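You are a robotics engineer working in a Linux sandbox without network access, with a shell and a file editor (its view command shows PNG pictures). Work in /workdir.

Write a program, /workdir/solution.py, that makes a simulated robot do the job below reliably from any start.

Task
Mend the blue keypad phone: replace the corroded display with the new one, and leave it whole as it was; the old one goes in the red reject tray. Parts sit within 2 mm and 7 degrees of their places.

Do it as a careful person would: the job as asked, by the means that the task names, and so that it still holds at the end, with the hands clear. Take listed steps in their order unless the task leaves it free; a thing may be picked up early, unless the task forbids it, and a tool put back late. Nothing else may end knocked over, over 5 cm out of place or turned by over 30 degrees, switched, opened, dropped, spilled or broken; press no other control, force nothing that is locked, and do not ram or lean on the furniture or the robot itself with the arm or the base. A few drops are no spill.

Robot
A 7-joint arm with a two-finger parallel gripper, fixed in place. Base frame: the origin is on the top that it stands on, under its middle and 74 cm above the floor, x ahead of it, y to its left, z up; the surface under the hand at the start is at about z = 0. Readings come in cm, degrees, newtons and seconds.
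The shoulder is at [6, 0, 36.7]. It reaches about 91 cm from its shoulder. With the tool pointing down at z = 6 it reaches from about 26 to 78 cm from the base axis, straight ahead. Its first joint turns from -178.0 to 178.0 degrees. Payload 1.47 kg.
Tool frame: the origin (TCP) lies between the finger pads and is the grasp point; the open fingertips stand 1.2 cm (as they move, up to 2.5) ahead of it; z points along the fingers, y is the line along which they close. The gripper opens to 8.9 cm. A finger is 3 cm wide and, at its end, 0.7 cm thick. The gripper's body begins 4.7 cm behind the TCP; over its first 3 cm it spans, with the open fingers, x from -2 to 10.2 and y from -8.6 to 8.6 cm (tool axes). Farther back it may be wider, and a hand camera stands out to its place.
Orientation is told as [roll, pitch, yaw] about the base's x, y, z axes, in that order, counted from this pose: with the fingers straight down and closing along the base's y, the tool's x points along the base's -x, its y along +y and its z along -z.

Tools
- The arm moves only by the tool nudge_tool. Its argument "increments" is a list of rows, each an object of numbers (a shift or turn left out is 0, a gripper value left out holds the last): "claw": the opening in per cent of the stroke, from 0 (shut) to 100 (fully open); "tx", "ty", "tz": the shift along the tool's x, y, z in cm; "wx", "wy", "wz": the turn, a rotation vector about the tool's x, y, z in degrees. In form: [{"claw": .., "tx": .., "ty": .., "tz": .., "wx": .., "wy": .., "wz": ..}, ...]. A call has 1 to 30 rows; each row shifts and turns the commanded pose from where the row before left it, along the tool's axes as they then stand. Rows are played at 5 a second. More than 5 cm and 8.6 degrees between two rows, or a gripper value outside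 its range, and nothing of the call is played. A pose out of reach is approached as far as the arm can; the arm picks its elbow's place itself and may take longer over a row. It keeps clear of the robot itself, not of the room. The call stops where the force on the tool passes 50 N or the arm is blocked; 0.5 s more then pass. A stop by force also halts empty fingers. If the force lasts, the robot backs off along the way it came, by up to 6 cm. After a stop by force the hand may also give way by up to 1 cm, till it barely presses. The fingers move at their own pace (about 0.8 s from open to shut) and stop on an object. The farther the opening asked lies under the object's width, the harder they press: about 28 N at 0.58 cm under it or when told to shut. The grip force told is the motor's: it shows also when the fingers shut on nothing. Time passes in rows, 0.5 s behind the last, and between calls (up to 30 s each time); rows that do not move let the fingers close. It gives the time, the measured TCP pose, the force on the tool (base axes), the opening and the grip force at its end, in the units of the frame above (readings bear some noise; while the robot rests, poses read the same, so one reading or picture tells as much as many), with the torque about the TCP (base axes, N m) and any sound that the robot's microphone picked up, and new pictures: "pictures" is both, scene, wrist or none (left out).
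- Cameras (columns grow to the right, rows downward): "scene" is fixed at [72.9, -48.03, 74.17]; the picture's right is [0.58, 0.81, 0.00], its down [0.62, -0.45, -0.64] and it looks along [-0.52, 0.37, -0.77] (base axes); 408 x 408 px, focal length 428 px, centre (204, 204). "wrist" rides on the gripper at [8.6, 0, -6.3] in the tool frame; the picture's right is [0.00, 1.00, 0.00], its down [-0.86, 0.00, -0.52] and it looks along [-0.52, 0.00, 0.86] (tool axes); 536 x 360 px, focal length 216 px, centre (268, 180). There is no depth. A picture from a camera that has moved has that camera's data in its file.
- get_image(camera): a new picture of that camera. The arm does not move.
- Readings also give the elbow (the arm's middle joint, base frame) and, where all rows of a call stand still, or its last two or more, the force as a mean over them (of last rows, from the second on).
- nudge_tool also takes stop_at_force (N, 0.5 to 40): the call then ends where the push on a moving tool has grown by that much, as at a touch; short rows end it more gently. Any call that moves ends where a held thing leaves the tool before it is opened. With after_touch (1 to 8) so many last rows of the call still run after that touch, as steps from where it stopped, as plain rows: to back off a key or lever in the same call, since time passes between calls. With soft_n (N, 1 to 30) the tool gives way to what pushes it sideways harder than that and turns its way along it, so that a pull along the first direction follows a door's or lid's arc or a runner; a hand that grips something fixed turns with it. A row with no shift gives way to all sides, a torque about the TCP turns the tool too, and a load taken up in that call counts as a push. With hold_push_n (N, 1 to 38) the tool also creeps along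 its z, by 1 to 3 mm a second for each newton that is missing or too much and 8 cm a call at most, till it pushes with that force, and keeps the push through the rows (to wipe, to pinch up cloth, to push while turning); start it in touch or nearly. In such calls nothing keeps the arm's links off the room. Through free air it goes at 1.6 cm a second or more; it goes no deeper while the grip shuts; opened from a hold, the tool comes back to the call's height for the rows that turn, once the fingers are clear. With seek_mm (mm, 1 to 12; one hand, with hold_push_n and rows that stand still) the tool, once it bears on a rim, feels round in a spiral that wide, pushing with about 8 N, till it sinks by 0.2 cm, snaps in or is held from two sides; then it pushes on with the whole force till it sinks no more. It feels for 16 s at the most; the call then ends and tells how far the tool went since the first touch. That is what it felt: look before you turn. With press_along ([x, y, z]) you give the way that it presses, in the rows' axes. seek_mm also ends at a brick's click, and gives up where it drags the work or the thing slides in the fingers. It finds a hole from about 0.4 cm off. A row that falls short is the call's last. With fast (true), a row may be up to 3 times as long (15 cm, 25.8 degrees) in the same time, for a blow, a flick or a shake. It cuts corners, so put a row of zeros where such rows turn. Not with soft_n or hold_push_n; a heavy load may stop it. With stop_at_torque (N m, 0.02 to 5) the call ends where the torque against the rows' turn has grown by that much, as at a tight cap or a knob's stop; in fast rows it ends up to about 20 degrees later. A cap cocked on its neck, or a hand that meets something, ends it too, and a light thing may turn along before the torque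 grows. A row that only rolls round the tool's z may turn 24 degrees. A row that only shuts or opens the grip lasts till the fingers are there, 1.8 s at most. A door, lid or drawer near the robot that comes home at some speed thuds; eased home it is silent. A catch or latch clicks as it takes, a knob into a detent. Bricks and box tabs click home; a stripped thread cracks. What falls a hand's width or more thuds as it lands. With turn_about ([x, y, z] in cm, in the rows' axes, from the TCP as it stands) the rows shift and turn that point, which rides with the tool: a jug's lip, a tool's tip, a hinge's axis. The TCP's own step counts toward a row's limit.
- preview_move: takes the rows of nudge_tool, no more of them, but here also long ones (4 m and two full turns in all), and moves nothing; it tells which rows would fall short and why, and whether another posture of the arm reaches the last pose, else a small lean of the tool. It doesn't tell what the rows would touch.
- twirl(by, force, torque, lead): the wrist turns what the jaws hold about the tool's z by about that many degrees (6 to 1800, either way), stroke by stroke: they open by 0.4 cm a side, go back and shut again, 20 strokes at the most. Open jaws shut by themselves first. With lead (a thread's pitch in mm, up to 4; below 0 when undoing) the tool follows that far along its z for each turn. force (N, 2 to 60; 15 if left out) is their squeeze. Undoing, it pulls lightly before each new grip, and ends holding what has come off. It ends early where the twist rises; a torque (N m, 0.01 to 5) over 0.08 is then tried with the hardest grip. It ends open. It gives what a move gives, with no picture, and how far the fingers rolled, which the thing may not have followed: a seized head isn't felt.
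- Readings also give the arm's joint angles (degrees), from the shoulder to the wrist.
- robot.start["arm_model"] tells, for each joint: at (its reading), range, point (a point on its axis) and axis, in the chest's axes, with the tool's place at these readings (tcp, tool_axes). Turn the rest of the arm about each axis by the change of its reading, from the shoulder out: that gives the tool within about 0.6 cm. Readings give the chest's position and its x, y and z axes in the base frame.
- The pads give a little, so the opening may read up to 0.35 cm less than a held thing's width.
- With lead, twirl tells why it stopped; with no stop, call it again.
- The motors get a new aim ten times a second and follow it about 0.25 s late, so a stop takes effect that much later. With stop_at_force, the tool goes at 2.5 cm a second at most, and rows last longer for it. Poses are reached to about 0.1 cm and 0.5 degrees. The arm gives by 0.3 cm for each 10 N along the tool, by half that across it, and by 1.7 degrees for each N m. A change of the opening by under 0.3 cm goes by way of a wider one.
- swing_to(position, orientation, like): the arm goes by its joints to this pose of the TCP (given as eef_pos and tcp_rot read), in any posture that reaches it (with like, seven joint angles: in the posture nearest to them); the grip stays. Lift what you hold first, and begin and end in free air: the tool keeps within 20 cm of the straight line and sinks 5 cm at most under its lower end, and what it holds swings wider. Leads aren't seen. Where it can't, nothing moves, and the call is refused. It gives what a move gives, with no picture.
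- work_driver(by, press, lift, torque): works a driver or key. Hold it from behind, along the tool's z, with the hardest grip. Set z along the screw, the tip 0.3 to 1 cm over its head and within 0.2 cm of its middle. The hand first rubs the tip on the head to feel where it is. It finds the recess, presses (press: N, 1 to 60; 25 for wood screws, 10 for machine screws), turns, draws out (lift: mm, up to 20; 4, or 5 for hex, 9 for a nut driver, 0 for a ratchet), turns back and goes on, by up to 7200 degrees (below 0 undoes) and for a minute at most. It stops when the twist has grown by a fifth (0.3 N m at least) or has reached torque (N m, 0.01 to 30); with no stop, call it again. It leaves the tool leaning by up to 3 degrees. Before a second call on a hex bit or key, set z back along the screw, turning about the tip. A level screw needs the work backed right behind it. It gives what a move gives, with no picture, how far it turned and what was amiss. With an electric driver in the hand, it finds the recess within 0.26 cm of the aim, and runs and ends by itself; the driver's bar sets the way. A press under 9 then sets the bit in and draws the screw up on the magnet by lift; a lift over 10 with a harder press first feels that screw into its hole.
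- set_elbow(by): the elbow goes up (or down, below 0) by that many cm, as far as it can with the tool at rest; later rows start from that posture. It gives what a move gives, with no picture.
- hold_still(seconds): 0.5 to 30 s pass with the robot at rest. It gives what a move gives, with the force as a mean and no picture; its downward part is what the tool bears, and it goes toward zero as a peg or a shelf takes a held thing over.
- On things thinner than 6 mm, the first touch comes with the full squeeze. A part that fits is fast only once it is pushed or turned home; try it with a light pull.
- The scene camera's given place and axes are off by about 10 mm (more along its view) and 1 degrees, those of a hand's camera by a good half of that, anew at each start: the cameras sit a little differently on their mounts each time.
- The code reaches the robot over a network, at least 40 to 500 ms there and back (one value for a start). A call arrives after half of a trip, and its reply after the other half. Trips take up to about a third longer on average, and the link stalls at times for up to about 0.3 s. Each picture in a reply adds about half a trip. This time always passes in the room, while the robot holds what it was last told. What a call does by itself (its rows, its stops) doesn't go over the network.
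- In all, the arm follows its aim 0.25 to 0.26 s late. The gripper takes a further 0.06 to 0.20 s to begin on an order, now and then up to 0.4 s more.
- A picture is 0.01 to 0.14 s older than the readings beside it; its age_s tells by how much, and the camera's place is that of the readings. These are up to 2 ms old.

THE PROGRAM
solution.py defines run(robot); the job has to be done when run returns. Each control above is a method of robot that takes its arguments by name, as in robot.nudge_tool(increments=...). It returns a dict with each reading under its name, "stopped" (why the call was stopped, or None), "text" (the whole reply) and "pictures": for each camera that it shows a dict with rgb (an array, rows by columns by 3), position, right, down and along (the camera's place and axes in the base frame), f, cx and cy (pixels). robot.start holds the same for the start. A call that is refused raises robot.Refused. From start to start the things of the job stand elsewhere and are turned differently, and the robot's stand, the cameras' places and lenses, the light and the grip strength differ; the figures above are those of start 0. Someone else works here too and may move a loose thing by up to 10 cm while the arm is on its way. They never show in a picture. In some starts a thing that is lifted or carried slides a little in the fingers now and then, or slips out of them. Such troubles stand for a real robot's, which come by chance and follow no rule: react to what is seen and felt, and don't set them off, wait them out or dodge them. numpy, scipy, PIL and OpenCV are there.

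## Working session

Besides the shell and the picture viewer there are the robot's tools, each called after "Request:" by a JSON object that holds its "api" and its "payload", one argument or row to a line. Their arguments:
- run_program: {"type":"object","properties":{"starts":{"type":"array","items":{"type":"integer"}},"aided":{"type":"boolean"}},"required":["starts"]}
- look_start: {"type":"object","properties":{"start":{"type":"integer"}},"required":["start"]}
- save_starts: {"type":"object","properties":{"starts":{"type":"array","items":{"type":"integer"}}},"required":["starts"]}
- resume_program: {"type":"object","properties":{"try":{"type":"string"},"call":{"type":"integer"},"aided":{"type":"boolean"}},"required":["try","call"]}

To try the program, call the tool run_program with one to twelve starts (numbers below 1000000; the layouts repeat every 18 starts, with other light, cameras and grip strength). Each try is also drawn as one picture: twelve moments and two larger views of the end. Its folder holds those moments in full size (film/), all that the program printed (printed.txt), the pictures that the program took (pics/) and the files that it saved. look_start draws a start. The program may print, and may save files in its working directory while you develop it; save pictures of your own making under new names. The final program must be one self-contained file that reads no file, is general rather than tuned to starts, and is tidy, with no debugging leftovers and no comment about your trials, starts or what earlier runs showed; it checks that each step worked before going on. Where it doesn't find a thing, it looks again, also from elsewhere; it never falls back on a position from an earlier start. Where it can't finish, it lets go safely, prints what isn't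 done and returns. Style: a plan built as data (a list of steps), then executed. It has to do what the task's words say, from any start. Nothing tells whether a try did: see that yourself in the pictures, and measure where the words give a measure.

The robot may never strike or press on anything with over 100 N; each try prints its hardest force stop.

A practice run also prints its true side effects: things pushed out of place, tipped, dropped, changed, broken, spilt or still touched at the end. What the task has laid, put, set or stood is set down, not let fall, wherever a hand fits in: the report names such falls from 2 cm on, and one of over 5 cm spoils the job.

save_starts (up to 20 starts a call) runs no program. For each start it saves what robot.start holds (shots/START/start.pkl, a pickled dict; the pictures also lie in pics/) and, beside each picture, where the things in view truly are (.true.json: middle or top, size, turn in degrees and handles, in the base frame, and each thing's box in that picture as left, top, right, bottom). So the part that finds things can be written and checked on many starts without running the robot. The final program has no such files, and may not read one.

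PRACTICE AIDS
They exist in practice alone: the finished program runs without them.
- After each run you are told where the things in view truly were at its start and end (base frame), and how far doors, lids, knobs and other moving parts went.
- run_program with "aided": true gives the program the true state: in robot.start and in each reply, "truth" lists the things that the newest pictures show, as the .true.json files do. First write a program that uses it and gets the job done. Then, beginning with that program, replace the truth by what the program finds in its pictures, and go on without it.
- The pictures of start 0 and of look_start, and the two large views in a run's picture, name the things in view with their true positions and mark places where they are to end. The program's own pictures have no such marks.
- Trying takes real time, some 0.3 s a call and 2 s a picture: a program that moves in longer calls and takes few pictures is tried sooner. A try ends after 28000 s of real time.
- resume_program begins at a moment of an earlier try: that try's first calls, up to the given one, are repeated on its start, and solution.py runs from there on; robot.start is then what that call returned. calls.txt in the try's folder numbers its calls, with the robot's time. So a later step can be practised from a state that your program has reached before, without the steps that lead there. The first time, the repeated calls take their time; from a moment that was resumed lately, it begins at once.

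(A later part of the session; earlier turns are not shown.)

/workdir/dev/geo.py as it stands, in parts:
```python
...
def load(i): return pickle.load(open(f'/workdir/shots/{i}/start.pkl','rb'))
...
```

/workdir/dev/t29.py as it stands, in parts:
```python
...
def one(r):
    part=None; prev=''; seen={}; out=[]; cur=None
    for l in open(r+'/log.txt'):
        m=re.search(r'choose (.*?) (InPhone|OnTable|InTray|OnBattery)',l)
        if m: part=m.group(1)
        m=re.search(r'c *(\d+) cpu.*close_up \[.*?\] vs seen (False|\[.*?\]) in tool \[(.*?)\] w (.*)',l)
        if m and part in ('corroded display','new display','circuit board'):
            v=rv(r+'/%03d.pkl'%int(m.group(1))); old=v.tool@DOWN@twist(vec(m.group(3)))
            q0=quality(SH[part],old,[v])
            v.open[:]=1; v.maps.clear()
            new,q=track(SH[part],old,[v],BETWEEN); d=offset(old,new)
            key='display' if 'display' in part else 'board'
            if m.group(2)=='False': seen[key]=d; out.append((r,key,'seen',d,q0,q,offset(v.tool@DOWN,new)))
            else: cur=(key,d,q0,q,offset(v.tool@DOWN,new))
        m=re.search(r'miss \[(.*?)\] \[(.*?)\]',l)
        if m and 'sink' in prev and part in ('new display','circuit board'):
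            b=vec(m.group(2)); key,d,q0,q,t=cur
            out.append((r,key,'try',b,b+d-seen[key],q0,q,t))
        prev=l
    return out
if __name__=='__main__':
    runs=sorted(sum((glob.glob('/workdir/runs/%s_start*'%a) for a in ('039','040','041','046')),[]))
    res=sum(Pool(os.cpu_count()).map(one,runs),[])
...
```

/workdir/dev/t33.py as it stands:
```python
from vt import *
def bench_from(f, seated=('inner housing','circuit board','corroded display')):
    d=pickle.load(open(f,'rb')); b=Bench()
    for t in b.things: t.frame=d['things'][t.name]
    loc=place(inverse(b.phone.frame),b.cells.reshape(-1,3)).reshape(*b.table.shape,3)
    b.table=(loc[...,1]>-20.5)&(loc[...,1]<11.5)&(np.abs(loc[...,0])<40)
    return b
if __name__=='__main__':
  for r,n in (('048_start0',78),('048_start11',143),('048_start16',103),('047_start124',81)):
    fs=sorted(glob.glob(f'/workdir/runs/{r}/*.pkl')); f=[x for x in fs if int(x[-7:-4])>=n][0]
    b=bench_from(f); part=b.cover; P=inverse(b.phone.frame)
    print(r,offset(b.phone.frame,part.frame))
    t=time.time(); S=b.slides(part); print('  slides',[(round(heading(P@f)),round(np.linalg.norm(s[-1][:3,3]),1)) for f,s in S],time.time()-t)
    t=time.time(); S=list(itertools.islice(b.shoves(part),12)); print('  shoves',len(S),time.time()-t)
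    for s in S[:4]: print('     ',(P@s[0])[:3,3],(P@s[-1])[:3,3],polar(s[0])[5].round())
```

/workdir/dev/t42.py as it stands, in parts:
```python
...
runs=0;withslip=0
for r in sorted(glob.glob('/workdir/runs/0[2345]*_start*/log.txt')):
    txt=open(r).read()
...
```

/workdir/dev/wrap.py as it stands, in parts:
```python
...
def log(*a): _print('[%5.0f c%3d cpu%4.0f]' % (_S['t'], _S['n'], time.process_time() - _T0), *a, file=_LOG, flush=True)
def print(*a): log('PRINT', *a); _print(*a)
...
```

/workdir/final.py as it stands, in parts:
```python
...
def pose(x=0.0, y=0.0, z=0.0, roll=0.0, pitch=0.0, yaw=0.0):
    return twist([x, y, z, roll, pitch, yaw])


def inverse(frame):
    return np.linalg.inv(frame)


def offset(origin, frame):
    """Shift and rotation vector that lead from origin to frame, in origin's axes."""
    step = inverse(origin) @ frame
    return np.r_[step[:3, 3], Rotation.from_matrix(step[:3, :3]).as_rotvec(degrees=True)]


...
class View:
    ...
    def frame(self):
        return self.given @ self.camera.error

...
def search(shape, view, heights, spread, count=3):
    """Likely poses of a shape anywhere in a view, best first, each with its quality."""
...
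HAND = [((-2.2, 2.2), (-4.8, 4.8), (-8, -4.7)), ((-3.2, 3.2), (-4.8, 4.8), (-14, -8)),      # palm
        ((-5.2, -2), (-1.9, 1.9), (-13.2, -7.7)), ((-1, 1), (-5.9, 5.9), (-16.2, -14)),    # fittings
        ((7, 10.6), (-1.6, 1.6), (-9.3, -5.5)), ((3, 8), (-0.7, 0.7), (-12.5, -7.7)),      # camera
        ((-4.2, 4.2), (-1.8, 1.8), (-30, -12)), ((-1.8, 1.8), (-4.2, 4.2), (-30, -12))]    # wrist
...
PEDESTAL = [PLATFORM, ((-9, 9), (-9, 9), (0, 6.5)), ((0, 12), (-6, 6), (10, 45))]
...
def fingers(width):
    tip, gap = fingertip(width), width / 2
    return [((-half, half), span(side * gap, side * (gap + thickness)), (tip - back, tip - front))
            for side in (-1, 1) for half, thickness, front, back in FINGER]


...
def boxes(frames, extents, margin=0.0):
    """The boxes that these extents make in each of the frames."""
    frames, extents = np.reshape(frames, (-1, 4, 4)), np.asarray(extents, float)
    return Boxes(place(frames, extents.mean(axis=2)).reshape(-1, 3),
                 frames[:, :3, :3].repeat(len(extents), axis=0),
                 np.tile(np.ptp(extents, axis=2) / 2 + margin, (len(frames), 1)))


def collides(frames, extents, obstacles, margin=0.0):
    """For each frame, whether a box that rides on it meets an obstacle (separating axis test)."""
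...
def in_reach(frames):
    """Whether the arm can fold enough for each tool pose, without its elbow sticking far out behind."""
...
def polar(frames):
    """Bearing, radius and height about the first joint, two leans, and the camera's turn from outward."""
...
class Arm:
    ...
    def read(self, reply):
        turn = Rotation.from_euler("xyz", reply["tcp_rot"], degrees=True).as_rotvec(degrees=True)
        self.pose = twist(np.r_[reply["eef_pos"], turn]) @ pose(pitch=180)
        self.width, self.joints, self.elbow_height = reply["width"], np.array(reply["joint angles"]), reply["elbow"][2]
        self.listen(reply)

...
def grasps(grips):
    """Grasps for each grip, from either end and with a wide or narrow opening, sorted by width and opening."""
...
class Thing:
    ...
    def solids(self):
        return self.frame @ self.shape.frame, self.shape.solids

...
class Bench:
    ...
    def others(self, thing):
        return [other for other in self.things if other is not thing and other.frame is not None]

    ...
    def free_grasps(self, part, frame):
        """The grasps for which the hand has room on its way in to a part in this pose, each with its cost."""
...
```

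Request:
{"api": "run_program", "payload": {
  "starts": [0,1,2,3,4,5,6,7,8,9,11,12],
  "aided": true
}}

```text
start 0: the program ran to its end; ended at 586 s after 470 calls; force stops 0; side effects: none; picture: runs/057_start0/film.png
truly, at the start (base frame, cm): new display middle [54.2, -9.5, 1.6], turned 17.0 degrees; phone fascia middle [35.0, -10.0, 2.2], turned 0.0 degrees; grey inner housing middle [35.0, -10.0, 2.7], turned 0.0 degrees; blue battery cover middle [35.0, -10.0, 3.7], turned 0.0 degrees; tray top [16.5, -15.5, 0.4], turned -7.0 degrees; red reject tray middle [16.5, -15.5, 1.0], turned -7.0 degrees; small parts board middle [54.2, -9.5, 0.7], turned 17.0 degrees; leaflet middle [36.0, 11.2, 13.3], turned 0.0 degrees
truly, at the end (base frame, cm): keypad middle [37.6, -10.0, 2.2], turned 0.0 degrees; new display middle [54.2, -9.5, 1.6], turned 17.0 degrees; red circuit board middle [18.1, -16.3, 1.6], turned -31.0 degrees; round speaker middle [14.8, -14.3, 1.1], turned -34.0 degrees; purple keypad-phone battery middle [-3.4, -24.1, 1.7], turned -70.0 degrees; phone fascia middle [35.0, -10.0, 2.2], turned 0.0 degrees; grey inner housing middle [-4.0, -22.4, 0.9], turned -70.0 degrees; blue battery cover middle [51.5, -20.4, 0.4], turned 0.0 degrees; corroded display middle [32.0, -10.0, 2.2], turned 0.0 degrees; tray top [16.5, -15.5, 0.4], turned -7.0 degrees; small parts board middle [54.2, -9.5, 0.7], turned 17.0 degrees; leaflet middle [36.0, 11.2, 13.3], turned 0.0 degrees
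Done: find the phone.
Done: measure the phone and the room around it.
Done: find the new display.
Done: find the reject tray.
Done: take off the battery cover.
Done: take out the inner housing with the battery.
Done: lift out the circuit board.
DROPPED board 0.36 (-24.54 -8.92 2.60 yaw -44.0 tilt 0.0)
Trying again: there is no way to take hold of the circuit board.
RECOVERED
DROPPED board 0.56 (-17.01 -6.12 2.60 yaw -30.9 tilt 0.0)
Trying again: the circuit board was not found.
Trying again: the circuit board was not found.
FAILED the circuit board was not found
Stopped: the circuit board was not found.
Not done: drops board.

start 1: the program ran to its end; ended at 685 s after 448 calls; force stops 0; side effects: none; picture: runs/057_start1/film.png
truly, at the start (base frame, cm): new display middle [6.0, -16.9, 1.6], turned 163.0 degrees; grey inner housing middle [17.7, -24.7, 2.7], turned 135.0 degrees; blue battery cover middle [17.7, -24.7, 3.7], turned 135.0 degrees; tray top [33.6, -44.7, 0.4], turned 114.0 degrees
truly, at the end (base frame, cm): keypad middle [15.8, -22.9, 2.2], turned 135.0 degrees; new display middle [6.0, -16.9, 1.6], turned 163.0 degrees; red circuit board middle [24.9, -14.8, 2.2], turned 137.0 degrees; round speaker middle [27.7, -17.4, 2.4], turned 138.0 degrees; phone fascia middle [17.7, -24.7, 2.2], turned 135.0 degrees; grey inner housing middle [26.5, -16.1, 0.9], turned 132.0 degrees; blue battery cover middle [36.8, -28.9, 0.4], turned 135.0 degrees; corroded display middle [19.8, -26.9, 2.2], turned 135.0 degrees; tray top [33.6, -44.7, 0.4], turned 114.0 degrees; small parts board middle [6.0, -16.9, 0.7], turned 163.0 degrees; red reject tray middle [33.6, -44.7, 1.0], turned 114.0 degrees; leaflet middle [1.9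, -40.6, 13.3], turned 135.0 degrees
Done: find the phone.
Done: measure the phone and the room around it.
Done: find the new display.
Done: find the reject tray.
Done: take off the battery cover.
Done: take out the inner housing with the battery.
Done: lift out the circuit board.
DROPPED board 0.33 (1.15 -7.90 2.60 yaw -0.0 tilt 0.0)
Trying again: there is no way to take hold of the circuit board.
Trying again: there is no way to take hold of the circuit board.
Trying again: there is no way to take hold of the circuit board.
Trying again: there is no way to take hold of the circuit board.
RECOVERED
DROPPED board 0.52 (0.96 -5.76 2.60 yaw -0.1 tilt 0.0)
Trying again: there is no way to take hold of the circuit board.
Trying again: there is no way to take hold of the circuit board.
Trying again: there is no way to take hold of the circuit board.
Trying again: the fingers did not close on the circuit board.
Trying again: the fingers did not close on the circuit board.
FAILED the part slipped out of the fingers
Stopped: the part slipped out of the fingers.
Not done: drops board.

start 2: the program ran to its end; ended at 309 s after 221 calls; force stops 0; side effects: none; picture: runs/057_start2/film.png
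truly, at the start (base frame, cm): new display middle [-7.5, -15.8, 1.6], turned 146.0 degrees; phone fascia middle [10.6, -24.7, 2.2], turned 135.0 degrees; grey inner housing middle [10.6, -24.7, 2.7], turned 135.0 degrees; blue battery cover middle [10.6, -24.7, 3.7], turned 135.0 degrees; tray top [23.9, -41.2, 0.4], turned 167.0 degrees; leaflet middle [-3.8, -41.8, 13.3], turned 135.0 degrees; red reject tray middle [23.9, -41.2, 1.0], turned 167.0 degrees; small parts board middle [-7.5, -15.8, 0.7], turned 146.0 degrees
truly, at the end (base frame, cm): keypad middle [8.8, -22.9, 2.2], turned 135.0 degrees; new display middle [-7.5, -15.8, 1.6], turned 146.0 degrees; red circuit board middle [15.0, -17.9, 0.2], turned 129.0 degrees; round speaker middle [17.5, -20.9, 0.4], turned 125.0 degrees; purple keypad-phone battery middle [21.5, -18.0, 1.7], turned 129.0 degrees; phone fascia middle [10.6, -24.7, 2.2], turned 135.0 degrees; grey inner housing middle [22.7, -19.3, 0.9], turned 130.0 degrees; blue battery cover middle [33.9, -31.2, 0.4], turned 135.0 degrees; corroded display middle [12.7, -26.9, 2.2], turned 135.0 degrees; tray top [23.9, -41.2, 0.4], turned 167.0 degrees; red reject tray middle [23.9, -41.2, 1.0], turned 167.0 degrees; leaflet middle [-3.8, -41.8, 13.3], turned 135.0 degrees; small parts board middle [-7.5, -15.8, 0.7], turned 146.0 degrees
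Done: find the phone.
Done: measure the phone and the room around it.
Done: find the new display.
Done: find the reject tray.
Done: take off the battery cover.
Done: take out the inner housing with the battery.
Done: lift out the circuit board.
DROPPED board 0.61 (-1.07 -4.60 2.60 yaw -0.2 tilt 0.0)
Trying again: there is no way to take hold of the circuit board.
Trying again: there is no way to take hold of the circuit board.
Trying again: there is no way to take hold of the circuit board.
Trying again: there is no way to take hold of the circuit board.
Trying again: there is no way to take hold of the circuit board.
FAILED there is no way to take hold of the circuit board
Stopped: there is no way to take hold of the circuit board.
Not done: drops board.

start 3: the program ran to its end; ended at 376 s after 261 calls; force stops 0; side effects: none; picture: runs/057_start3/film.png
truly, at the start (base frame, cm): new display middle [-4.5, -16.7, 1.6], turned 120.0 degrees; phone fascia middle [10.6, -24.7, 2.2], turned 135.0 degrees; grey inner housing middle [10.6, -24.7, 2.7], turned 135.0 degrees; blue battery cover middle [10.6, -24.7, 3.7], turned 135.0 degrees; tray top [25.2, -35.2, 0.4], turned 106.0 degrees; leaflet middle [-4.4, -40.3, 13.3], turned 135.0 degrees; small parts board middle [-4.5, -16.7, 0.7], turned 120.0 degrees; red reject tray middle [25.2, -35.2, 1.0], turned 106.0 degrees
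truly, at the end (base frame, cm): keypad middle [8.8, -22.9, 2.2], turned 135.0 degrees; new display middle [-4.5, -16.7, 1.6], turned 120.0 degrees; red circuit board middle [10.0, -14.3, 0.6], turned 135.0 degrees; round speaker middle [14.7, -17.0, 0.5], turned 99.0 degrees; purple keypad-phone battery middle [19.9, -17.0, 1.7], turned 135.0 degrees; phone fascia middle [10.6, -24.7, 2.2], turned 135.0 degrees; grey inner housing middle [21.2, -18.3, 0.9], turned 135.0 degrees; blue battery cover middle [35.0, -27.7, 0.4], turned 135.0 degrees; corroded display middle [12.7, -26.9, 2.2], turned 135.0 degrees; tray top [25.2, -35.2, 0.4], turned 106.0 degrees; leaflet middle [-4.4, -40.3, 13.3], turned 135.0 degrees; red reject tray middle [25.2, -35.2, 1.0], turned 106.0 degrees; small parts board middle [-4.5, -16.7, 0.7], turned 120.0 degrees
Done: find the phone.
Done: measure the phone and the room around it.
Done: find the new display.
Done: find the reject tray.
Done: take off the battery cover.
Done: take out the inner housing with the battery.
Done: lift out the circuit board.
DROPPED board 0.58 (-0.48 -5.08 2.60 yaw 0.1 tilt 0.0)
Trying again: there is no way to take hold of the circuit board.
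Trying again: there is no way to take hold of the circuit board.
Trying again: there is no way to take hold of the circuit board.
Trying again: there is no way to take hold of the circuit board.
Trying again: there is no way to take hold of the circuit board.
FAILED there is no way to take hold of the circuit board
Stopped: there is no way to take hold of the circuit board.
Not done: drops board.

start 4: the program ran to its end; ended at 440 s after 290 calls; force stops 0; side effects: none; picture: runs/057_start4/film.png
truly, at the start (base frame, cm): new display middle [7.0, -16.1, 1.6], turned 178.0 degrees; phone fascia middle [25.0, -10.0, 2.2], turned 180.0 degrees; grey inner housing middle [25.0, -10.0, 2.7], turned 180.0 degrees; blue battery cover middle [25.0, -10.0, 3.7], turned 180.0 degrees; tray top [49.4, -13.5, 0.4], turned 162.0 degrees
truly, at the end (base frame, cm): keypad middle [22.4, -10.0, 2.2], turned 180.0 degrees; new display middle [7.0, -16.1, 1.6], turned 178.0 degrees; red circuit board middle [17.9, -2.9, 0.6], turned 180.0 degrees; round speaker middle [24.0, -0.5, 0.4], turned 100.0 degrees; purple keypad-phone battery middle [30.8, 2.1, 1.7], turned 180.0 degrees; phone fascia middle [25.0, -10.0, 2.2], turned 180.0 degrees; grey inner housing middle [32.6, 2.1, 0.9], turned 180.0 degrees; blue battery cover middle [49.0, -0.9, 0.4], turned -180.0 degrees; corroded display middle [28.0, -10.0, 2.2], turned 180.0 degrees; tray top [49.4, -13.5, 0.4], turned 162.0 degrees; red reject tray middle [49.4, -13.5, 1.0], turned 162.0 degrees; leaflet middle [25.7, -32.0, 13.3], turned 178.0 degrees; small parts board middle [7.0, -16.1, 0.7], turned 178.0 degrees
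Done: find the phone.
Done: measure the phone and the room around it.
Done: find the new display.
Done: find the reject tray.
Trying again: the hand did not get where it was sent.
Done: take off the battery cover.
Done: take out the inner housing with the battery.
Done: lift out the circuit board.
DROPPED board 0.63 (-2.17 -4.47 2.60 yaw 0.2 tilt 0.0)
Trying again: there is no way to take hold of the circuit board.
Trying again: there is no way to take hold of the circuit board.
Trying again: there is no way to take hold of the circuit board.
Trying again: the hand did not get where it was sent.
Trying again: there is no way to take hold of the circuit board.
FAILED there is no way to take hold of the circuit board
Stopped: there is no way to take hold of the circuit board.
Not done: drops board.

start 5: the program ran to its end; ended at 421 s after 281 calls; force stops 0; side effects: none; picture: runs/057_start5/film.png
truly, at the start (base frame, cm): new display middle [-5.2, -16.7, 1.6], turned 108.0 degrees; phone fascia middle [10.6, -24.7, 2.2], turned 135.0 degrees; grey inner housing middle [10.6, -24.7, 2.7], turned 135.0 degrees; blue battery cover middle [10.6, -24.7, 3.7], turned 135.0 degrees; tray top [26.2, -40.6, 0.4], turned 173.0 degrees; leaflet middle [-3.4, -41.3, 13.3], turned 136.0 degrees; red reject tray middle [26.2, -40.6, 1.0], turned 173.0 degrees
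truly, at the end (base frame, cm): keypad middle [8.8, -22.9, 2.2], turned 135.0 degrees; new display middle [-5.2, -16.7, 1.6], turned 108.0 degrees; red circuit board middle [10.7, -14.4, 0.2], turned 135.0 degrees; round speaker middle [21.9, -23.8, 0.9], turned 106.0 degrees; purple keypad-phone battery middle [21.1, -18.3, 1.7], turned 135.0 degrees; phone fascia middle [10.6, -24.7, 2.2], turned 135.0 degrees; grey inner housing middle [22.3, -19.6, 0.9], turned 135.0 degrees; blue battery cover middle [34.7, -30.0, 0.4], turned 135.0 degrees; corroded display middle [12.7, -26.9, 2.2], turned 135.0 degrees; tray top [26.2, -40.6, 0.4], turned 173.0 degrees; leaflet middle [-3.4, -41.3, 13.3], turned 136.0 degrees; red reject tray middle [26.2, -40.6, 1.0], turned 173.0 degrees; small parts board middle [-5.2, -16.7, 0.7], turned 108.0 degrees
Done: find the phone.
Done: measure the phone and the room around it.
Done: find the new display.
Done: find the reject tray.
Done: take off the battery cover.
Done: take out the inner housing with the battery.
Done: lift out the circuit board.
DROPPED board 0.59 (-1.12 -4.93 2.60 yaw -0.1 tilt 0.0)
Trying again: there is no way to take hold of the circuit board.
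Trying again: there is no way to take hold of the circuit board.
Trying again: there is no way to take hold of the circuit board.
Trying again: there is no way to take hold of the circuit board.
Trying again: there is no way to take hold of the circuit board.
FAILED there is no way to take hold of the circuit board
Stopped: there is no way to take hold of the circuit board.
Not done: drops board.

start 6: the program ran to its end; ended at 378 s after 252 calls; force stops 0; side effects: none; picture: runs/057_start6/film.png
truly, at the start (base frame, cm): new display middle [20.7, -2.5, 1.6], turned -123.0 degrees; phone fascia middle [24.7, 10.6, 2.2], turned -135.0 degrees; grey inner housing middle [24.7, 10.6, 2.7], turned -135.0 degrees; blue battery cover middle [24.7, 10.6, 3.7], turned -135.0 degrees; tray top [37.9, 19.9, 0.4], turned -143.0 degrees; red reject tray middle [37.9, 19.9, 1.0], turned -143.0 degrees; leaflet middle [40.6, -5.2, 13.3], turned -135.0 degrees; small parts board middle [20.7, -2.5, 0.7], turned -123.0 degrees
truly, at the end (base frame, cm): keypad middle [22.9, 8.8, 2.2], turned -135.0 degrees; new display middle [20.7, -2.5, 1.6], turned -123.0 degrees; red circuit board middle [14.3, 10.6, 0.2], turned -135.0 degrees; round speaker middle [17.1, 13.4, 0.4], turned -134.0 degrees; purple keypad-phone battery middle [18.1, 21.0, 1.7], turned -136.0 degrees; phone fascia middle [24.7, 10.6, 2.2], turned -135.0 degrees; grey inner housing middle [19.4, 22.2, 0.9], turned -136.0 degrees; blue battery cover middle [33.1, 31.8, 0.4], turned -135.0 degrees; corroded display middle [26.9, 12.7, 2.2], turned -135.0 degrees; tray top [37.9, 19.9, 0.4], turned -143.0 degrees; red reject tray middle [37.9, 19.9, 1.0], turned -143.0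 degrees; leaflet middle [40.6, -5.2, 13.3], turned -135.0 degrees; small parts board middle [20.7, -2.5, 0.7], turned -123.0 degrees
Done: find the phone.
Done: measure the phone and the room around it.
Done: find the new display.
Done: find the reject tray.
Done: take off the battery cover.
Done: take out the inner housing with the battery.
Done: lift out the circuit board.
DROPPED board 0.64 (-0.90 -4.35 2.60 yaw -0.0 tilt 0.0)
Trying again: there is no way to take hold of the circuit board.
Trying again: there is no way to take hold of the circuit board.
Trying again: there is no way to take hold of the circuit board.
Trying again: there is no way to take hold of the circuit board.
Trying again: there is no way to take hold of the circuit board.
FAILED there is no way to take hold of the circuit board
Stopped: there is no way to take hold of the circuit board.
Not done: drops board.

start 7: the program ran to its end; ended at 372 s after 235 calls; force stops 0; side effects: none; picture: runs/057_start7/film.png
truly, at the start (base frame, cm): new display middle [-2.7, -19.6, 1.6], turned 163.0 degrees; phone fascia middle [10.6, -24.7, 2.2], turned 135.0 degrees; grey inner housing middle [10.6, -24.7, 2.7], turned 135.0 degrees; blue battery cover middle [10.6, -24.7, 3.7], turned 135.0 degrees; tray top [27.5, -44.9, 0.4], turned 123.0 degrees; leaflet middle [0.2, -44.7, 13.3], turned 135.0 degrees; red reject tray middle [27.5, -44.9, 1.0], turned 123.0 degrees; small parts board middle [-2.7, -19.6, 0.7], turned 163.0 degrees
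truly, at the end (base frame, cm): keypad middle [8.8, -22.9, 2.2], turned 135.0 degrees; new display middle [-2.7, -19.6, 1.6], turned 163.0 degrees; red circuit board middle [11.7, -15.5, 0.2], turned 135.0 degrees; round speaker middle [14.5, -18.3, 0.4], turned 138.0 degrees; purple keypad-phone battery middle [22.1, -19.3, 1.7], turned 134.0 degrees; phone fascia middle [10.6, -24.7, 2.2], turned 135.0 degrees; grey inner housing middle [23.3, -20.6, 0.9], turned 134.0 degrees; blue battery cover middle [33.8, -33.1, 0.4], turned 135.0 degrees; corroded display middle [12.7, -26.9, 2.2], turned 135.0 degrees; tray top [27.5, -44.9, 0.4], turned 123.0 degrees; leaflet middle [0.2, -44.7, 13.3], turned 135.0 degrees; red reject tray middle [27.5, -44.9, 1.0], turned 123.0 degrees; small parts board middle [-2.7, -19.6, 0.7], turned 163.0 degrees
Done: find the phone.
Done: measure the phone and the room around it.
Done: find the new display.
Done: find the reject tray.
Done: take off the battery cover.
Done: take out the inner housing with the battery.
Done: lift out the circuit board.
DROPPED board 0.51 (-2.12 -5.81 2.60 yaw -0.1 tilt 0.0)
Trying again: there is no way to take hold of the circuit board.
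Trying again: there is no way to take hold of the circuit board.
Trying again: there is no way to take hold of the circuit board.
Trying again: there is no way to take hold of the circuit board.
Trying again: there is no way to take hold of the circuit board.
FAILED there is no way to take hold of the circuit board
Stopped: there is no way to take hold of the circuit board.
Not done: drops board.

start 8: the program ran to its end; ended at 451 s after 310 calls; force stops 0; side effects: none; picture: runs/057_start8/film.png
truly, at the start (base frame, cm): new display middle [6.2, -16.9, 1.6], turned 99.0 degrees; phone fascia middle [17.7, -24.7, 2.2], turned 135.0 degrees; grey inner housing middle [17.7, -24.7, 2.7], turned 135.0 degrees; blue battery cover middle [17.7, -24.7, 3.7], turned 135.0 degrees; tray top [28.2, -39.6, 0.4], turned 120.0 degrees; leaflet middle [3.2, -41.7, 13.3], turned 134.0 degrees; red reject tray middle [28.2, -39.6, 1.0], turned 120.0 degrees; small parts board middle [6.2, -16.9, 0.7], turned 99.0 degrees
truly, at the end (base frame, cm): keypad middle [15.8, -22.9, 2.2], turned 135.0 degrees; new display middle [6.2, -16.9, 1.6], turned 99.0 degrees; red circuit board middle [16.4, -13.8, 0.6], turned 135.0 degrees; round speaker middle [20.6, -15.4, 0.5], turned 76.0 degrees; purple keypad-phone battery middle [26.0, -15.8, 1.7], turned 134.0 degrees; phone fascia middle [17.7, -24.7, 2.2], turned 135.0 degrees; grey inner housing middle [27.3, -17.1, 0.9], turned 134.0 degrees; blue battery cover middle [36.7, -31.0, 0.4], turned 135.0 degrees; corroded display middle [19.8, -26.9, 2.2], turned 135.0 degrees; tray top [28.2, -39.6, 0.4], turned 120.0 degrees; red reject tray middle [28.2, -39.6, 1.0], turned 120.0 degrees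; leaflet middle [3.2, -41.7, 13.3], turned 134.0 degrees; small parts board middle [6.2, -16.9, 0.7], turned 99.0 degrees
Done: find the phone.
Done: measure the phone and the room around it.
Done: find the new display.
Done: find the reject tray.
Done: take off the battery cover.
Done: take out the inner housing with the battery.
Done: lift out the circuit board.
DROPPED board 0.17 (0.29 -9.89 2.60 yaw 0.0 tilt 0.0)
RECOVERED
DROPPED board 0.49 (0.19 -6.12 2.60 yaw 0.2 tilt 0.0)
Trying again: there is no way to take hold of the circuit board.
Trying again: there is no way to take hold of the circuit board.
Trying again: there is no way to take hold of the circuit board.
Trying again: there is no way to take hold of the circuit board.
Trying again: there is no way to take hold of the circuit board.
FAILED there is no way to take hold of the circuit board
Stopped: there is no way to take hold of the circuit board.
Not done: drops board.

start 9: the program ran to its end; ended at 361 s after 248 calls; force stops 0; side effects: none; picture: runs/057_start9/film.png
truly, at the start (base frame, cm): new display middle [24.3, -4.7, 1.6], turned -125.0 degrees; phone fascia middle [24.7, 17.7, 2.2], turned -135.0 degrees; grey inner housing middle [24.7, 17.7, 2.7], turned -135.0 degrees; blue battery cover middle [24.7, 17.7, 3.7], turned -135.0 degrees; tray top [34.0, 34.5, 0.4], turned -135.0 degrees; red reject tray middle [34.0, 34.5, 1.0], turned -135.0 degrees
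truly, at the end (base frame, cm): keypad middle [22.9, 15.8, 2.2], turned -135.0 degrees; new display middle [24.3, -4.7, 1.6], turned -125.0 degrees; red circuit board middle [13.1, 16.6, 0.2], turned -136.0 degrees; round speaker middle [15.9, 19.3, 0.4], turned -136.0 degrees; purple keypad-phone battery middle [14.8, 25.1, 1.7], turned -135.0 degrees; phone fascia middle [24.7, 17.7, 2.2], turned -135.0 degrees; grey inner housing middle [16.0, 26.3, 0.9], turned -136.0 degrees; blue battery cover middle [40.5, 27.2, 0.4], turned -135.0 degrees; corroded display middle [26.9, 19.8, 2.2], turned -135.0 degrees; tray top [34.0, 34.5, 0.4], turned -135.0 degrees; red reject tray middle [34.0, 34.5, 1.0], turned -135.0 degrees; leaflet middle [48.8, 11.6, 13.3], turned -134.0 degrees
Done: find the phone.
Done: measure the phone and the room around it.
Done: find the new display.
Done: find the reject tray.
Done: take off the battery cover.
Done: take out the inner housing with the battery.
Done: lift out the circuit board.
DROPPED board 0.37 (1.21 -7.58 2.60 yaw -0.3 tilt 0.0)
Trying again: there is no way to take hold of the circuit board.
Trying again: there is no way to take hold of the circuit board.
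Trying again: there is no way to take hold of the circuit board.
Trying again: there is no way to take hold of the circuit board.
Trying again: there is no way to take hold of the circuit board.
FAILED there is no way to take hold of the circuit board
Stopped: there is no way to take hold of the circuit board.
Not done: drops board.

start 11: the program ran to its end; ended at 687 s after 502 calls; force stops 0; side effects: none; picture: runs/057_start11/film.png
truly, at the start (base frame, cm): new display middle [12.7, -55.8, 1.6], turned -54.0 degrees; phone fascia middle [10.0, -35.0, 2.2], turned -90.0 degrees; grey inner housing middle [10.0, -35.0, 2.7], turned -90.0 degrees; blue battery cover middle [10.0, -35.0, 3.7], turned -90.0 degrees; tray top [12.3, -18.6, 0.4], turned -115.0 degrees; red reject tray middle [12.3, -18.6, 1.0], turned -115.0 degrees; small parts board middle [12.7, -55.8, 0.7], turned -54.0 degrees; leaflet middle [32.2, -36.1, 13.3], turned -90.0 degrees
truly, at the end (base frame, cm): keypad middle [10.0, -37.6, 2.2], turned -90.0 degrees; new display middle [12.7, -55.8, 1.6], turned -54.0 degrees; red circuit board middle [2.3, -39.0, 0.2], turned -92.0 degrees; round speaker middle [2.4, -35.1, 0.4], turned -74.0 degrees; purple keypad-phone battery middle [-2.7, -37.0, 1.7], turned -93.0 degrees; phone fascia middle [10.0, -35.0, 2.2], turned -90.0 degrees; grey inner housing middle [-2.6, -35.2, 0.9], turned -93.0 degrees; blue battery cover middle [-0.3, -51.4, 0.4], turned -90.0 degrees; corroded display middle [10.0, -32.0, 2.2], turned -90.0 degrees; tray top [12.3, -18.6, 0.4], turned -115.0 degrees; red reject tray middle [12.3, -18.6, 1.0], turned -115.0 degrees; leaflet middle [32.2, -36.1, 13.3], turned -90.0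 degrees; small parts board middle [12.7, -55.8, 0.7], turned -54.0 degrees
Done: find the phone.
Done: measure the phone and the room around it.
Done: find the new display.
Done: find the reject tray.
Done: take off the battery cover.
Done: take out the inner housing with the battery.
Done: lift out the circuit board.
DROPPED board 0.16 (1.57 -9.94 2.60 yaw -0.0 tilt 0.0)
Trying again: the fingers did not close on the circuit board.
RECOVERED
DROPPED board 0.51 (0.94 -5.86 2.60 yaw -0.0 tilt 0.0)
Trying again: there is no way to take hold of the circuit board.
Trying again: there is no way to take hold of the circuit board.
Trying again: the part slipped out of the fingers.
Trying again: there is no way to take hold of the circuit board.
Trying again: there is no way to take hold of the circuit board.
RECOVERED
DROPPED board 0.32 (1.18 -8.12 2.60 yaw 0.3 tilt 0.0)
RECOVERED
DROPPED board 0.62 (0.70 -4.55 2.60 yaw -0.2 tilt 0.0)
Trying again: there is no way to take hold of the circuit board.
Trying again: there is no way to take hold of the circuit board.
Trying again: there is no way to take hold of the circuit board.
Trying again: there is no way to take hold of the circuit board.
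Trying again: there is no way to take hold of the circuit board.
FAILED there is no way to take hold of the circuit board
Stopped: there is no way to take hold of the circuit board.
Not done: drops board.

start 12: the program ran to its end; ended at 590 s after 342 calls; force stops 0; side effects: none; picture: runs/057_start12/film.png
truly, at the start (base frame, cm): new display middle [1.6, -18.1, 1.6], turned 111.0 degrees; grey inner housing middle [17.7, -24.7, 2.7], turned 135.0 degrees; blue battery cover middle [17.7, -24.7, 3.7], turned 135.0 degrees; tray top [34.8, -41.6, 0.4], turned 99.0 degrees; red reject tray middle [34.8, -41.6, 1.0], turned 99.0 degrees
truly, at the end (base frame, cm): keypad middle [15.8, -22.9, 2.2], turned 135.0 degrees; new display middle [1.6, -18.1, 1.6], turned 111.0 degrees; red circuit board middle [16.0, -12.7, 0.2], turned 135.0 degrees; round speaker middle [18.8, -15.5, 0.4], turned 137.0 degrees; purple keypad-phone battery middle [24.8, -14.4, 1.7], turned 136.0 degrees; phone fascia middle [17.7, -24.7, 2.2], turned 135.0 degrees; grey inner housing middle [26.1, -15.6, 0.9], turned 136.0 degrees; blue battery cover middle [38.9, -26.8, 0.4], turned 135.0 degrees; corroded display middle [19.8, -26.9, 2.2], turned 135.0 degrees; tray top [34.8, -41.6, 0.4], turned 99.0 degrees; leaflet middle [1.0, -39.5, 13.3], turned 135.0 degrees; red reject tray middle [34.8, -41.6, 1.0], turned 99.0 degrees; small parts board middle [1.6, -18.1, 0.7], turned 111.0 degrees
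Done: find the phone.
Done: measure the phone and the room around it.
Done: find the new display.
Done: find the reject tray.
Done: take off the battery cover.
Done: take out the inner housing with the battery.
Done: lift out the circuit board.
DROPPED board 0.41 (0.97 -6.87 2.60 yaw -0.4 tilt 0.0)
RECOVERED
DROPPED board 0.36 (1.17 -7.50 2.60 yaw -0.1 tilt 0.0)
Trying again: the fingers did not close on the circuit board.
Trying again: there is no way to take hold of the circuit board.
Trying again: there is no way to take hold of the circuit board.
Trying again: there is no way to take hold of the circuit board.
Trying again: there is no way to take hold of the circuit board.
FAILED there is no way to take hold of the circuit board
Stopped: there is no way to take hold of the circuit board.
Not done: drops board.
```

```bash
cd /workdir/dev; cat > t43.py <<'E'
from t33 import *
import re
def why(b,part):
    out=[]
    for (w,o),group in part.grasps.items():
        for g in group:
            if g.grip.feel and w<3 and o<3.3:
                tool=part.frame@g.frame
                if abs(polar(tool)[5])>100: continue
                hits=set()
                for back in (0,1,2.2,3.5):
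                    T=(tool@pose(z=-back))[None]
                    hits|={t.name[:7] for t in b.others(part) if collides(T,HAND+fingers(o),boxes(*t.solids(),t.margin))[0]}
                    if collides(T,HAND+fingers(o),boxes(np.eye(4),PEDESTAL,.3))[0]: hits.add('pedestal')
                    if not in_reach(T)[0]: hits.add('reach')
                out.append(sorted(hits))
    return out
for r in sorted(glob.glob('/workdir/runs/%s_start*'%sys.argv[1])):
    L=open(r+'/log.txt').read().splitlines()
    fs=sorted(glob.glob(r+'/*.pkl'))
    for i,l in enumerate(L):
        if 'DROPPED' in l:
            nx=[x for x in L[i:] if 'noted circuit' in x]
            if not nx: print(r[-7:],'never noted'); continue
            c=int(re.search(r'c *(\d+)',nx[0]).group(1))
            f0=[x for x in fs if int(x[-7:-4])<=c][-1]; d=pickle.load(open(f0,'rb'))
            f1=[x for x in fs if int(x[-7:-4])>c]
            b=bench_from(f0); P=b.phone.frame
            m=re.search(r'board \((\S+) (\S+) (\S+) yaw (\S+) tilt (\S+)\)',nx[0]); x,y,z,yaw,tl=map(float,m.groups())
            T={t['name']:t for t in d['truth']}
            sp=T.get('round speaker'); bd=T.get('red circuit board')
            ds=np.linalg.norm(np.subtract(sp['centre'],bd['centre'])) if sp and bd else -1
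            b.board.frame=P@pose(x,y,z,yaw=yaw)@pose(roll=tl if y>-7.6 else -tl)
            n1=len(list(b.free_grasps(b.board,b.board.frame))); w=why(b,b.board)
            H=offset(P,b.housing.frame); b.housing.frame=None
            n2=len(list(b.free_grasps(b.board,b.board.frame)))
            print(r[-7:],l[l.index('('):][:13],'->',m.groups(),'spk %.1f'%ds,'H',H[:2].round(1),'base',inverse(P)[:2,3].round(),'grasps',n1,'no housing',n2,w)
E
python t43.py 057
```

```text
_start0 (-24.54 -8.92 -> ('-27.74', '-9.49', '0.00', '-55.0', '0.0') spk 3.9 H [-39.1 -12.2] base [-35.  10.] grasps 0 no housing 0 [['reach']]
_start0 never noted
_start1 (1.15 -7.90 2 -> ('1.17', '-7.44', '0.77', '-0.0', '20.2') spk 4.0 H [ -0.  -11.9] base [30. -5.] grasps 0 no housing 0 [['inner h']]
_start1 (0.96 -5.76 2 -> ('0.93', '-5.80', '0.58', '-0.1', '15.5') spk 3.9 H [ -0.  -11.9] base [30. -5.] grasps 0 no housing 0 [['inner h']]
start11 (1.57 -9.94 2 -> ('1.60', '-7.23', '0.79', '-0.3', '16.5') spk 3.9 H [  0.  -11.9] base [-35. -10.] grasps 0 no housing 4 [['inner h']]
start11 (0.94 -5.86 2 -> ('0.64', '-6.35', '0.52', '-1.3', '13.5') spk 3.9 H [  0.  -11.9] base [-35. -10.] grasps 0 no housing 0 [['inner h']]
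start11 (1.18 -8.12 2 -> ('1.35', '-7.22', '0.74', '0.7', '18.4') spk 3.9 H [  0.  -11.9] base [-35. -10.] grasps 0 no housing 0 [['inner h']]
start11 (0.70 -4.55 2 -> ('0.67', '-5.08', '0.97', '-0.1', '25.5') spk 3.9 H [  0.  -11.9] base [-35. -10.] grasps 0 no housing 0 [[]]
start12 (0.97 -6.87 2 -> ('0.74', '-7.03', '1.21', '-0.5', '7.7') spk 3.9 H [ -0.2 -11.8] base [30. -5.] grasps 0 no housing 32 [['inner h']]
start12 (1.17 -7.50 2 -> ('1.10', '-7.15', '0.81', '-0.6', '19.5') spk 3.9 H [ -0.2 -11.8] base [30. -5.] grasps 0 no housing 0 [['inner h']]
_start2 (-1.07 -4.60  -> ('-1.03', '-5.19', '1.00', '-0.0', '24.5') spk 3.9 H [ -4.5 -11.9] base [ 25. -10.] grasps 0 no housing 0 [['inner h']]
_start3 (-0.48 -5.08  -> ('-0.40', '-6.03', '0.56', '-0.5', '14.3') spk 4.2 H [ -3.  -11.9] base [ 25. -10.] grasps 0 no housing 0 [['inner h']]
_start4 (-2.17 -4.47  -> ('-2.18', '-5.32', '0.76', '4.0', '15.8') spk 3.9 H [ -7.6 -12. ] base [ 25. -10.] grasps 1 no housing 2 [[]]
_start5 (-1.12 -4.93  -> ('-1.67', '-5.44', '0.67', '3.4', '15.9') spk 3.9 H [ -4.6 -12. ] base [ 25. -10.] grasps 0 no housing 1 [['inner h']]
_start6 (-0.90 -4.35  -> ('-0.87', '-5.41', '0.71', '-0.1', '17.9') spk 3.9 H [ -4.4 -11.9] base [ 25. -10.] grasps 0 no housing 0 [['inner h']]
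_start7 (-2.12 -5.81  -> ('-2.16', '-6.77', '0.53', '-0.4', '12.7') spk 3.9 H [ -6.1 -11.8] base [ 25. -10.] grasps 0 no housing 2 [['inner h']]
_start8 (0.29 -9.89 2 -> ('0.28', '-7.27', '0.70', '-0.0', '19.7') spk 3.9 H [ -1.4 -12. ] base [30. -5.] grasps 0 no housing 0 [['inner h']]
_start8 (0.19 -6.12 2 -> ('0.13', '-6.44', '0.54', '0.0', '12.9') spk 4.1 H [ -1.4 -12. ] base [30. -5.] grasps 0 no housing 2 [['inner h']]
_start9 (1.21 -7.58 2 -> ('1.40', '-7.47', '0.80', '-0.5', '20.4') spk 3.8 H [  0. -12.] base [30. -5.] grasps 0 no housing 0 [['inner h']]
```

```bash
cd /workdir/dev; cat > t44.py <<'E'
import re,glob
for r in sorted(glob.glob('/workdir/runs/0[345]*_start*/log.txt')):
    L=open(r).read().splitlines()
    for i,l in enumerate(L):
        if 'choose circuit board' in l and 'None' not in l:
            j=next((k for k in range(i+1,len(L)) if 'choose' in L[k]),len(L))
            seg=L[i:j]
            nt=[x for x in L[:i] if 'noted circuit' in x]
            if not nt: continue
            fr=re.search(r'board (\(.*?\))',nt[-1]).group(1)
            if re.search(r' (2.00|2.50) yaw \S+ tilt 0.0',fr): continue
            g=re.search(r'\(\((.*?)\), (\S+),',l)
            op=[x.split('opening')[1] for x in seg if 'opening' in x]
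            fe=[re.sub(r'F 2.5 miss','',x.split('feel')[1])[:28] for x in seg if 'feel' in x][:1]
            pr=[x.split('PRINT')[1][:48] for x in seg if 'PRINT' in x][:1]
            print(r.split('/')[3],fr,g.group(1)[:34],fe,[o.split()[1] for o in op][:3],pr)
E
python t44.py; python - <<'E'
import pickle,glob
d=pickle.load(open(sorted(glob.glob('/workdir/runs/057_start2/*.pkl'))[-1],'rb'))
for t in d['truth']:
    if 'board' in t['name'] or 'speaker' in t['name']: print(t)
E
```

```text
050_start0 (-1.61 -5.64 0.68 yaw 7.2 tilt 14.7) 2.6, 0.12, -1.0, -0.6, False, 0, 0 [' True  [-0.08  0.04 -0.04] N'] ['2.59'] [' RECOVERED']
050_start0 (-4.46 -7.37 0.00 yaw 0.7 tilt 0.0) 2.6, 0.12, -1.0, -0.6, False, 0, 0 [' True  [ 0.03  0.02 -0.03] N'] ['2.63'] [' Trying again: the part slipped out of the finge']
050_start0 (-7.51 -10.04 0.00 yaw -8.6 tilt 0.0) 2.6, 0.12, -1.0, -0.6, False, 0, 0 [' True  [ 0.07  0.12 -0.02] N'] ['2.6'] [' RECOVERED']
050_start0 (-2.81 -8.18 0.40 yaw 10.9 tilt 4.4) 2.6, 0.12, -1.0, -0.6, False, 0, 0 [' True  [ 0.03 -0.07  0.02] N'] [] [' Trying again: the fingers did not close on the ']
050_start0 (-2.78 -8.23 0.00 yaw 10.7 tilt 0.0) 2.6, 0.12, -1.0, -0.6, False, 0, 0 [' True  [ 0.02 -0.05 -0.03] N'] ['2.6'] [' Trying again: the part slipped out of the finge']
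050_start0 (-5.79 -7.21 0.46 yaw 8.2 tilt 10.2) 2.6, 0.12, -1.0, -0.6, False, 0, 0 [' True  [-0.    0.03 -0.09] N'] ['2.62'] [' Trying again: the part slipped out of the finge']
050_start0 (-5.77 -7.39 0.44 yaw 7.5 tilt 10.0) 2.6, 0.12, -1.0, -0.6, False, 0, 0 [' True  [ 0.03  0.02 -0.07] N'] ['2.62'] [' Trying again: the part slipped out of the finge']
050_start0 (-12.98 -13.43 0.00 yaw -11.2 tilt 0.0) 2.6, 0.12, -1.0, -0.6, False, 0, 0 [' True  [ 0.04 -0.06  0.01] N'] [] [' Trying again: the part slipped out of the finge']
050_start0 (-13.00 -14.28 0.00 yaw -10.0 tilt 0.0) 2.6, 0.12, -1.0, -0.6, False, 0, 0 [' True  [-0.02 -0.02 -0.02] N'] ['2.61'] [' Trying again: the part slipped out of the finge']
050_start0 (-23.32 -16.50 0.00 yaw -34.9 tilt 0.0) 2.6, 0.12, -1.0, -0.6, False, 0, 0 [' True  [ 0.06  0.   -0.02] N'] ['2.62'] [' RECOVERED']
050_start0 (1.33 -4.26 1.42 yaw 8.4 tilt 28.8) 2.6, 0.12, -1.0, -0.6, False, 0, 0 [' True  [ 0.09 -0.01 -0.05] N'] [] [' Trying again: the fingers did not close on the ']
050_start0 (-4.02 -6.74 0.49 yaw 4.1 tilt 11.9) 2.6, 0.12, -1.0, -0.6, False, 0, 0 [' True  [ 0.   -0.12  0.38] N'] [] [' Trying again: the fingers did not get down besi']
050_start0 (-4.02 -6.73 0.50 yaw 4.1 tilt 11.9) 2.6, 0.12, -1.0, -0.6, False, 0, 0 [' True  [ 0.07 -0.11  0.34] N'] [] [' Trying again: the fingers did not get down besi']
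050_start0 (-3.88 -7.04 0.47 yaw 5.7 tilt 11.2) 2.6, 0.12, -1.0, -0.6, False, 0, 0 [' True  [-0.05 -0.07  0.38] N'] [] [' Trying again: the fingers did not get down besi']
050_start0 (-3.88 -7.06 0.47 yaw 5.7 tilt 11.0) 2.6, 0.12, -1.0, -0.6, False, 0, 0 [' True  [ 0.03 -0.2   0.36] N'] [] [' Trying again: the fingers did not get down besi']
050_start0 (-3.90 -7.06 0.50 yaw 5.6 tilt 11.1) 2.6, 0.12, -1.0, -0.6, False, 0, 0 [' True  [-0.02 -0.02  0.38] N'] [] [' Trying again: the fingers did not get down besi']
050_start0 (-3.89 -7.04 0.47 yaw 5.7 tilt 10.9) 2.6, 0.12, -1.0, -0.6, False, 0, 0 [' True  [-0.01 -0.06  0.36] N'] [] [' Trying again: the fingers did not get down besi']
050_start11 (-8.81 -6.82 0.50 yaw 13.6 tilt 9.2) 2.6, 0.12, -1.0, -0.6, False, 0, 0 [' True  [ 0.03 -0.03 -0.05] N'] ['2.61'] [' RECOVERED']
050_start11 (21.22 -3.44 0.00 yaw 15.8 tilt 0.0) 2.6, 0.12, -1.0, -0.6, False, 0, 0 [' True  [ 0.14 -0.01 -0.04] N'] ['2.6'] [' RECOVERED']
057_start0 (-29.30 -7.35 0.00 yaw -53.8 tilt 0.0) 4.5, 0.05, 0.0, 0.0, False, 20, 0, [' True  [-0.06  0.06 -0.2 ] N'] ['4.47'] [' RECOVERED']
057_start1 (11.21 -7.33 0.00 yaw 0.7 tilt 0.0) 4.5, 0.05, 0.0, 0.0, False, 20, 0, [' True  [-0.06  0.02 -0.19] N'] ['4.47'] [' RECOVERED']
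057_start1 (11.33 -7.30 0.00 yaw 0.0 tilt 0.0) 4.5, 0.05, 0.0, 0.0, False, 20, 0, [' False  [-0.11  0.    0.17] '] [] [' Trying again: the fingers did not close on the ']
057_start1 (11.27 -7.07 0.00 yaw 4.0 tilt 0.0) 4.5, 0.05, 0.0, 0.0, False, 20, 0, [' False  [ 0.01 -0.   -0.02] '] ['4.14'] [' Trying again: the fingers did not close on the ']
057_start1 (11.24 -6.92 0.00 yaw 7.3 tilt 0.0) 4.5, 0.05, 0.0, 0.0, False, 20, 0, [' True  [ 0.12  0.02 -0.18] N'] ['4.44'] [' FAILED the part slipped out of the fingers']
057_start11 (1.60 -7.23 0.79 yaw -0.3 tilt 16.5) 2.6, 0.12, -1.0, -0.6, False, 0, 0 [' True  [0.14 0.05 0.02] None'] ['2.25'] [' Trying again: the fingers did not close on the ']
057_start11 (1.74 -7.13 0.77 yaw -0.2 tilt 18.4) 2.6, 0.12, -1.0, -0.6, False, 0, 0 [' True  [ 0.1   0.05 -0.07] N'] ['2.6'] [' RECOVERED']
057_start11 (-10.04 -7.08 0.46 yaw -0.1 tilt 11.2) 2.6, 0.12, -1.0, -0.6, False, 0, 0 [' True  [ 0.04 -0.09 -0.01] N'] ['2.61'] [' Trying again: the part slipped out of the finge']
057_start11 (-18.06 -7.22 0.00 yaw -0.9 tilt 0.0) 4.5, 0.05, 0.0, 0.0, False, 20, 0, [' True  [-0.11  0.05 -0.2 ] N'] ['4.44'] [' RECOVERED']
057_start11 (1.35 -7.22 0.74 yaw 0.7 tilt 18.4) 2.6, 0.12, -1.0, -0.6, False, 0, 0 [' True  [-0.03  0.06  0.  ] N'] ['2.6'] [' RECOVERED']
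057_start12 (0.74 -7.03 1.21 yaw -0.5 tilt 7.7) 2.6, 0.12, -1.0, -0.6, False, 0, 0 [' True  [ 0.01  0.03 -0.06] N'] ['2.58'] [' RECOVERED']
057_start12 (1.10 -7.15 0.81 yaw -0.6 tilt 19.5) 2.6, 0.12, -1.0, -0.6, False, 0, 0 [' True  [-0.06  0.06  0.08] N'] [] [' Trying again: the fingers did not close on the ']
057_start8 (0.28 -7.27 0.70 yaw -0.0 tilt 19.7) 2.6, 0.12, -1.0, -0.6, False, 0, 0 [' True  [-0.06 -0.01  0.04] N'] ['2.59'] [' RECOVERED']
{'name': 'red circuit board', 'centre': [15.0, -17.9, 0.2], 'size': [11.2, 4.5, 0.4], 'yaw': 129.0, 'tilt': 0, 'foot_top_z': [0.0, 0.4]}
{'name': 'round speaker', 'centre': [17.5, -20.9, 0.4], 'size': [1.8, 1.8, 0.5], 'yaw': 125.0, 'tilt': 0, 'foot_top_z': [0.1, 0.6]}
{'name': 'small parts board', 'centre': [-7.5, -15.8, 0.7], 'size': [7.0, 6.0, 1.3], 'yaw': 146.0, 'tilt': 0, 'foot_top_z': [0.0, 1.3]}
```

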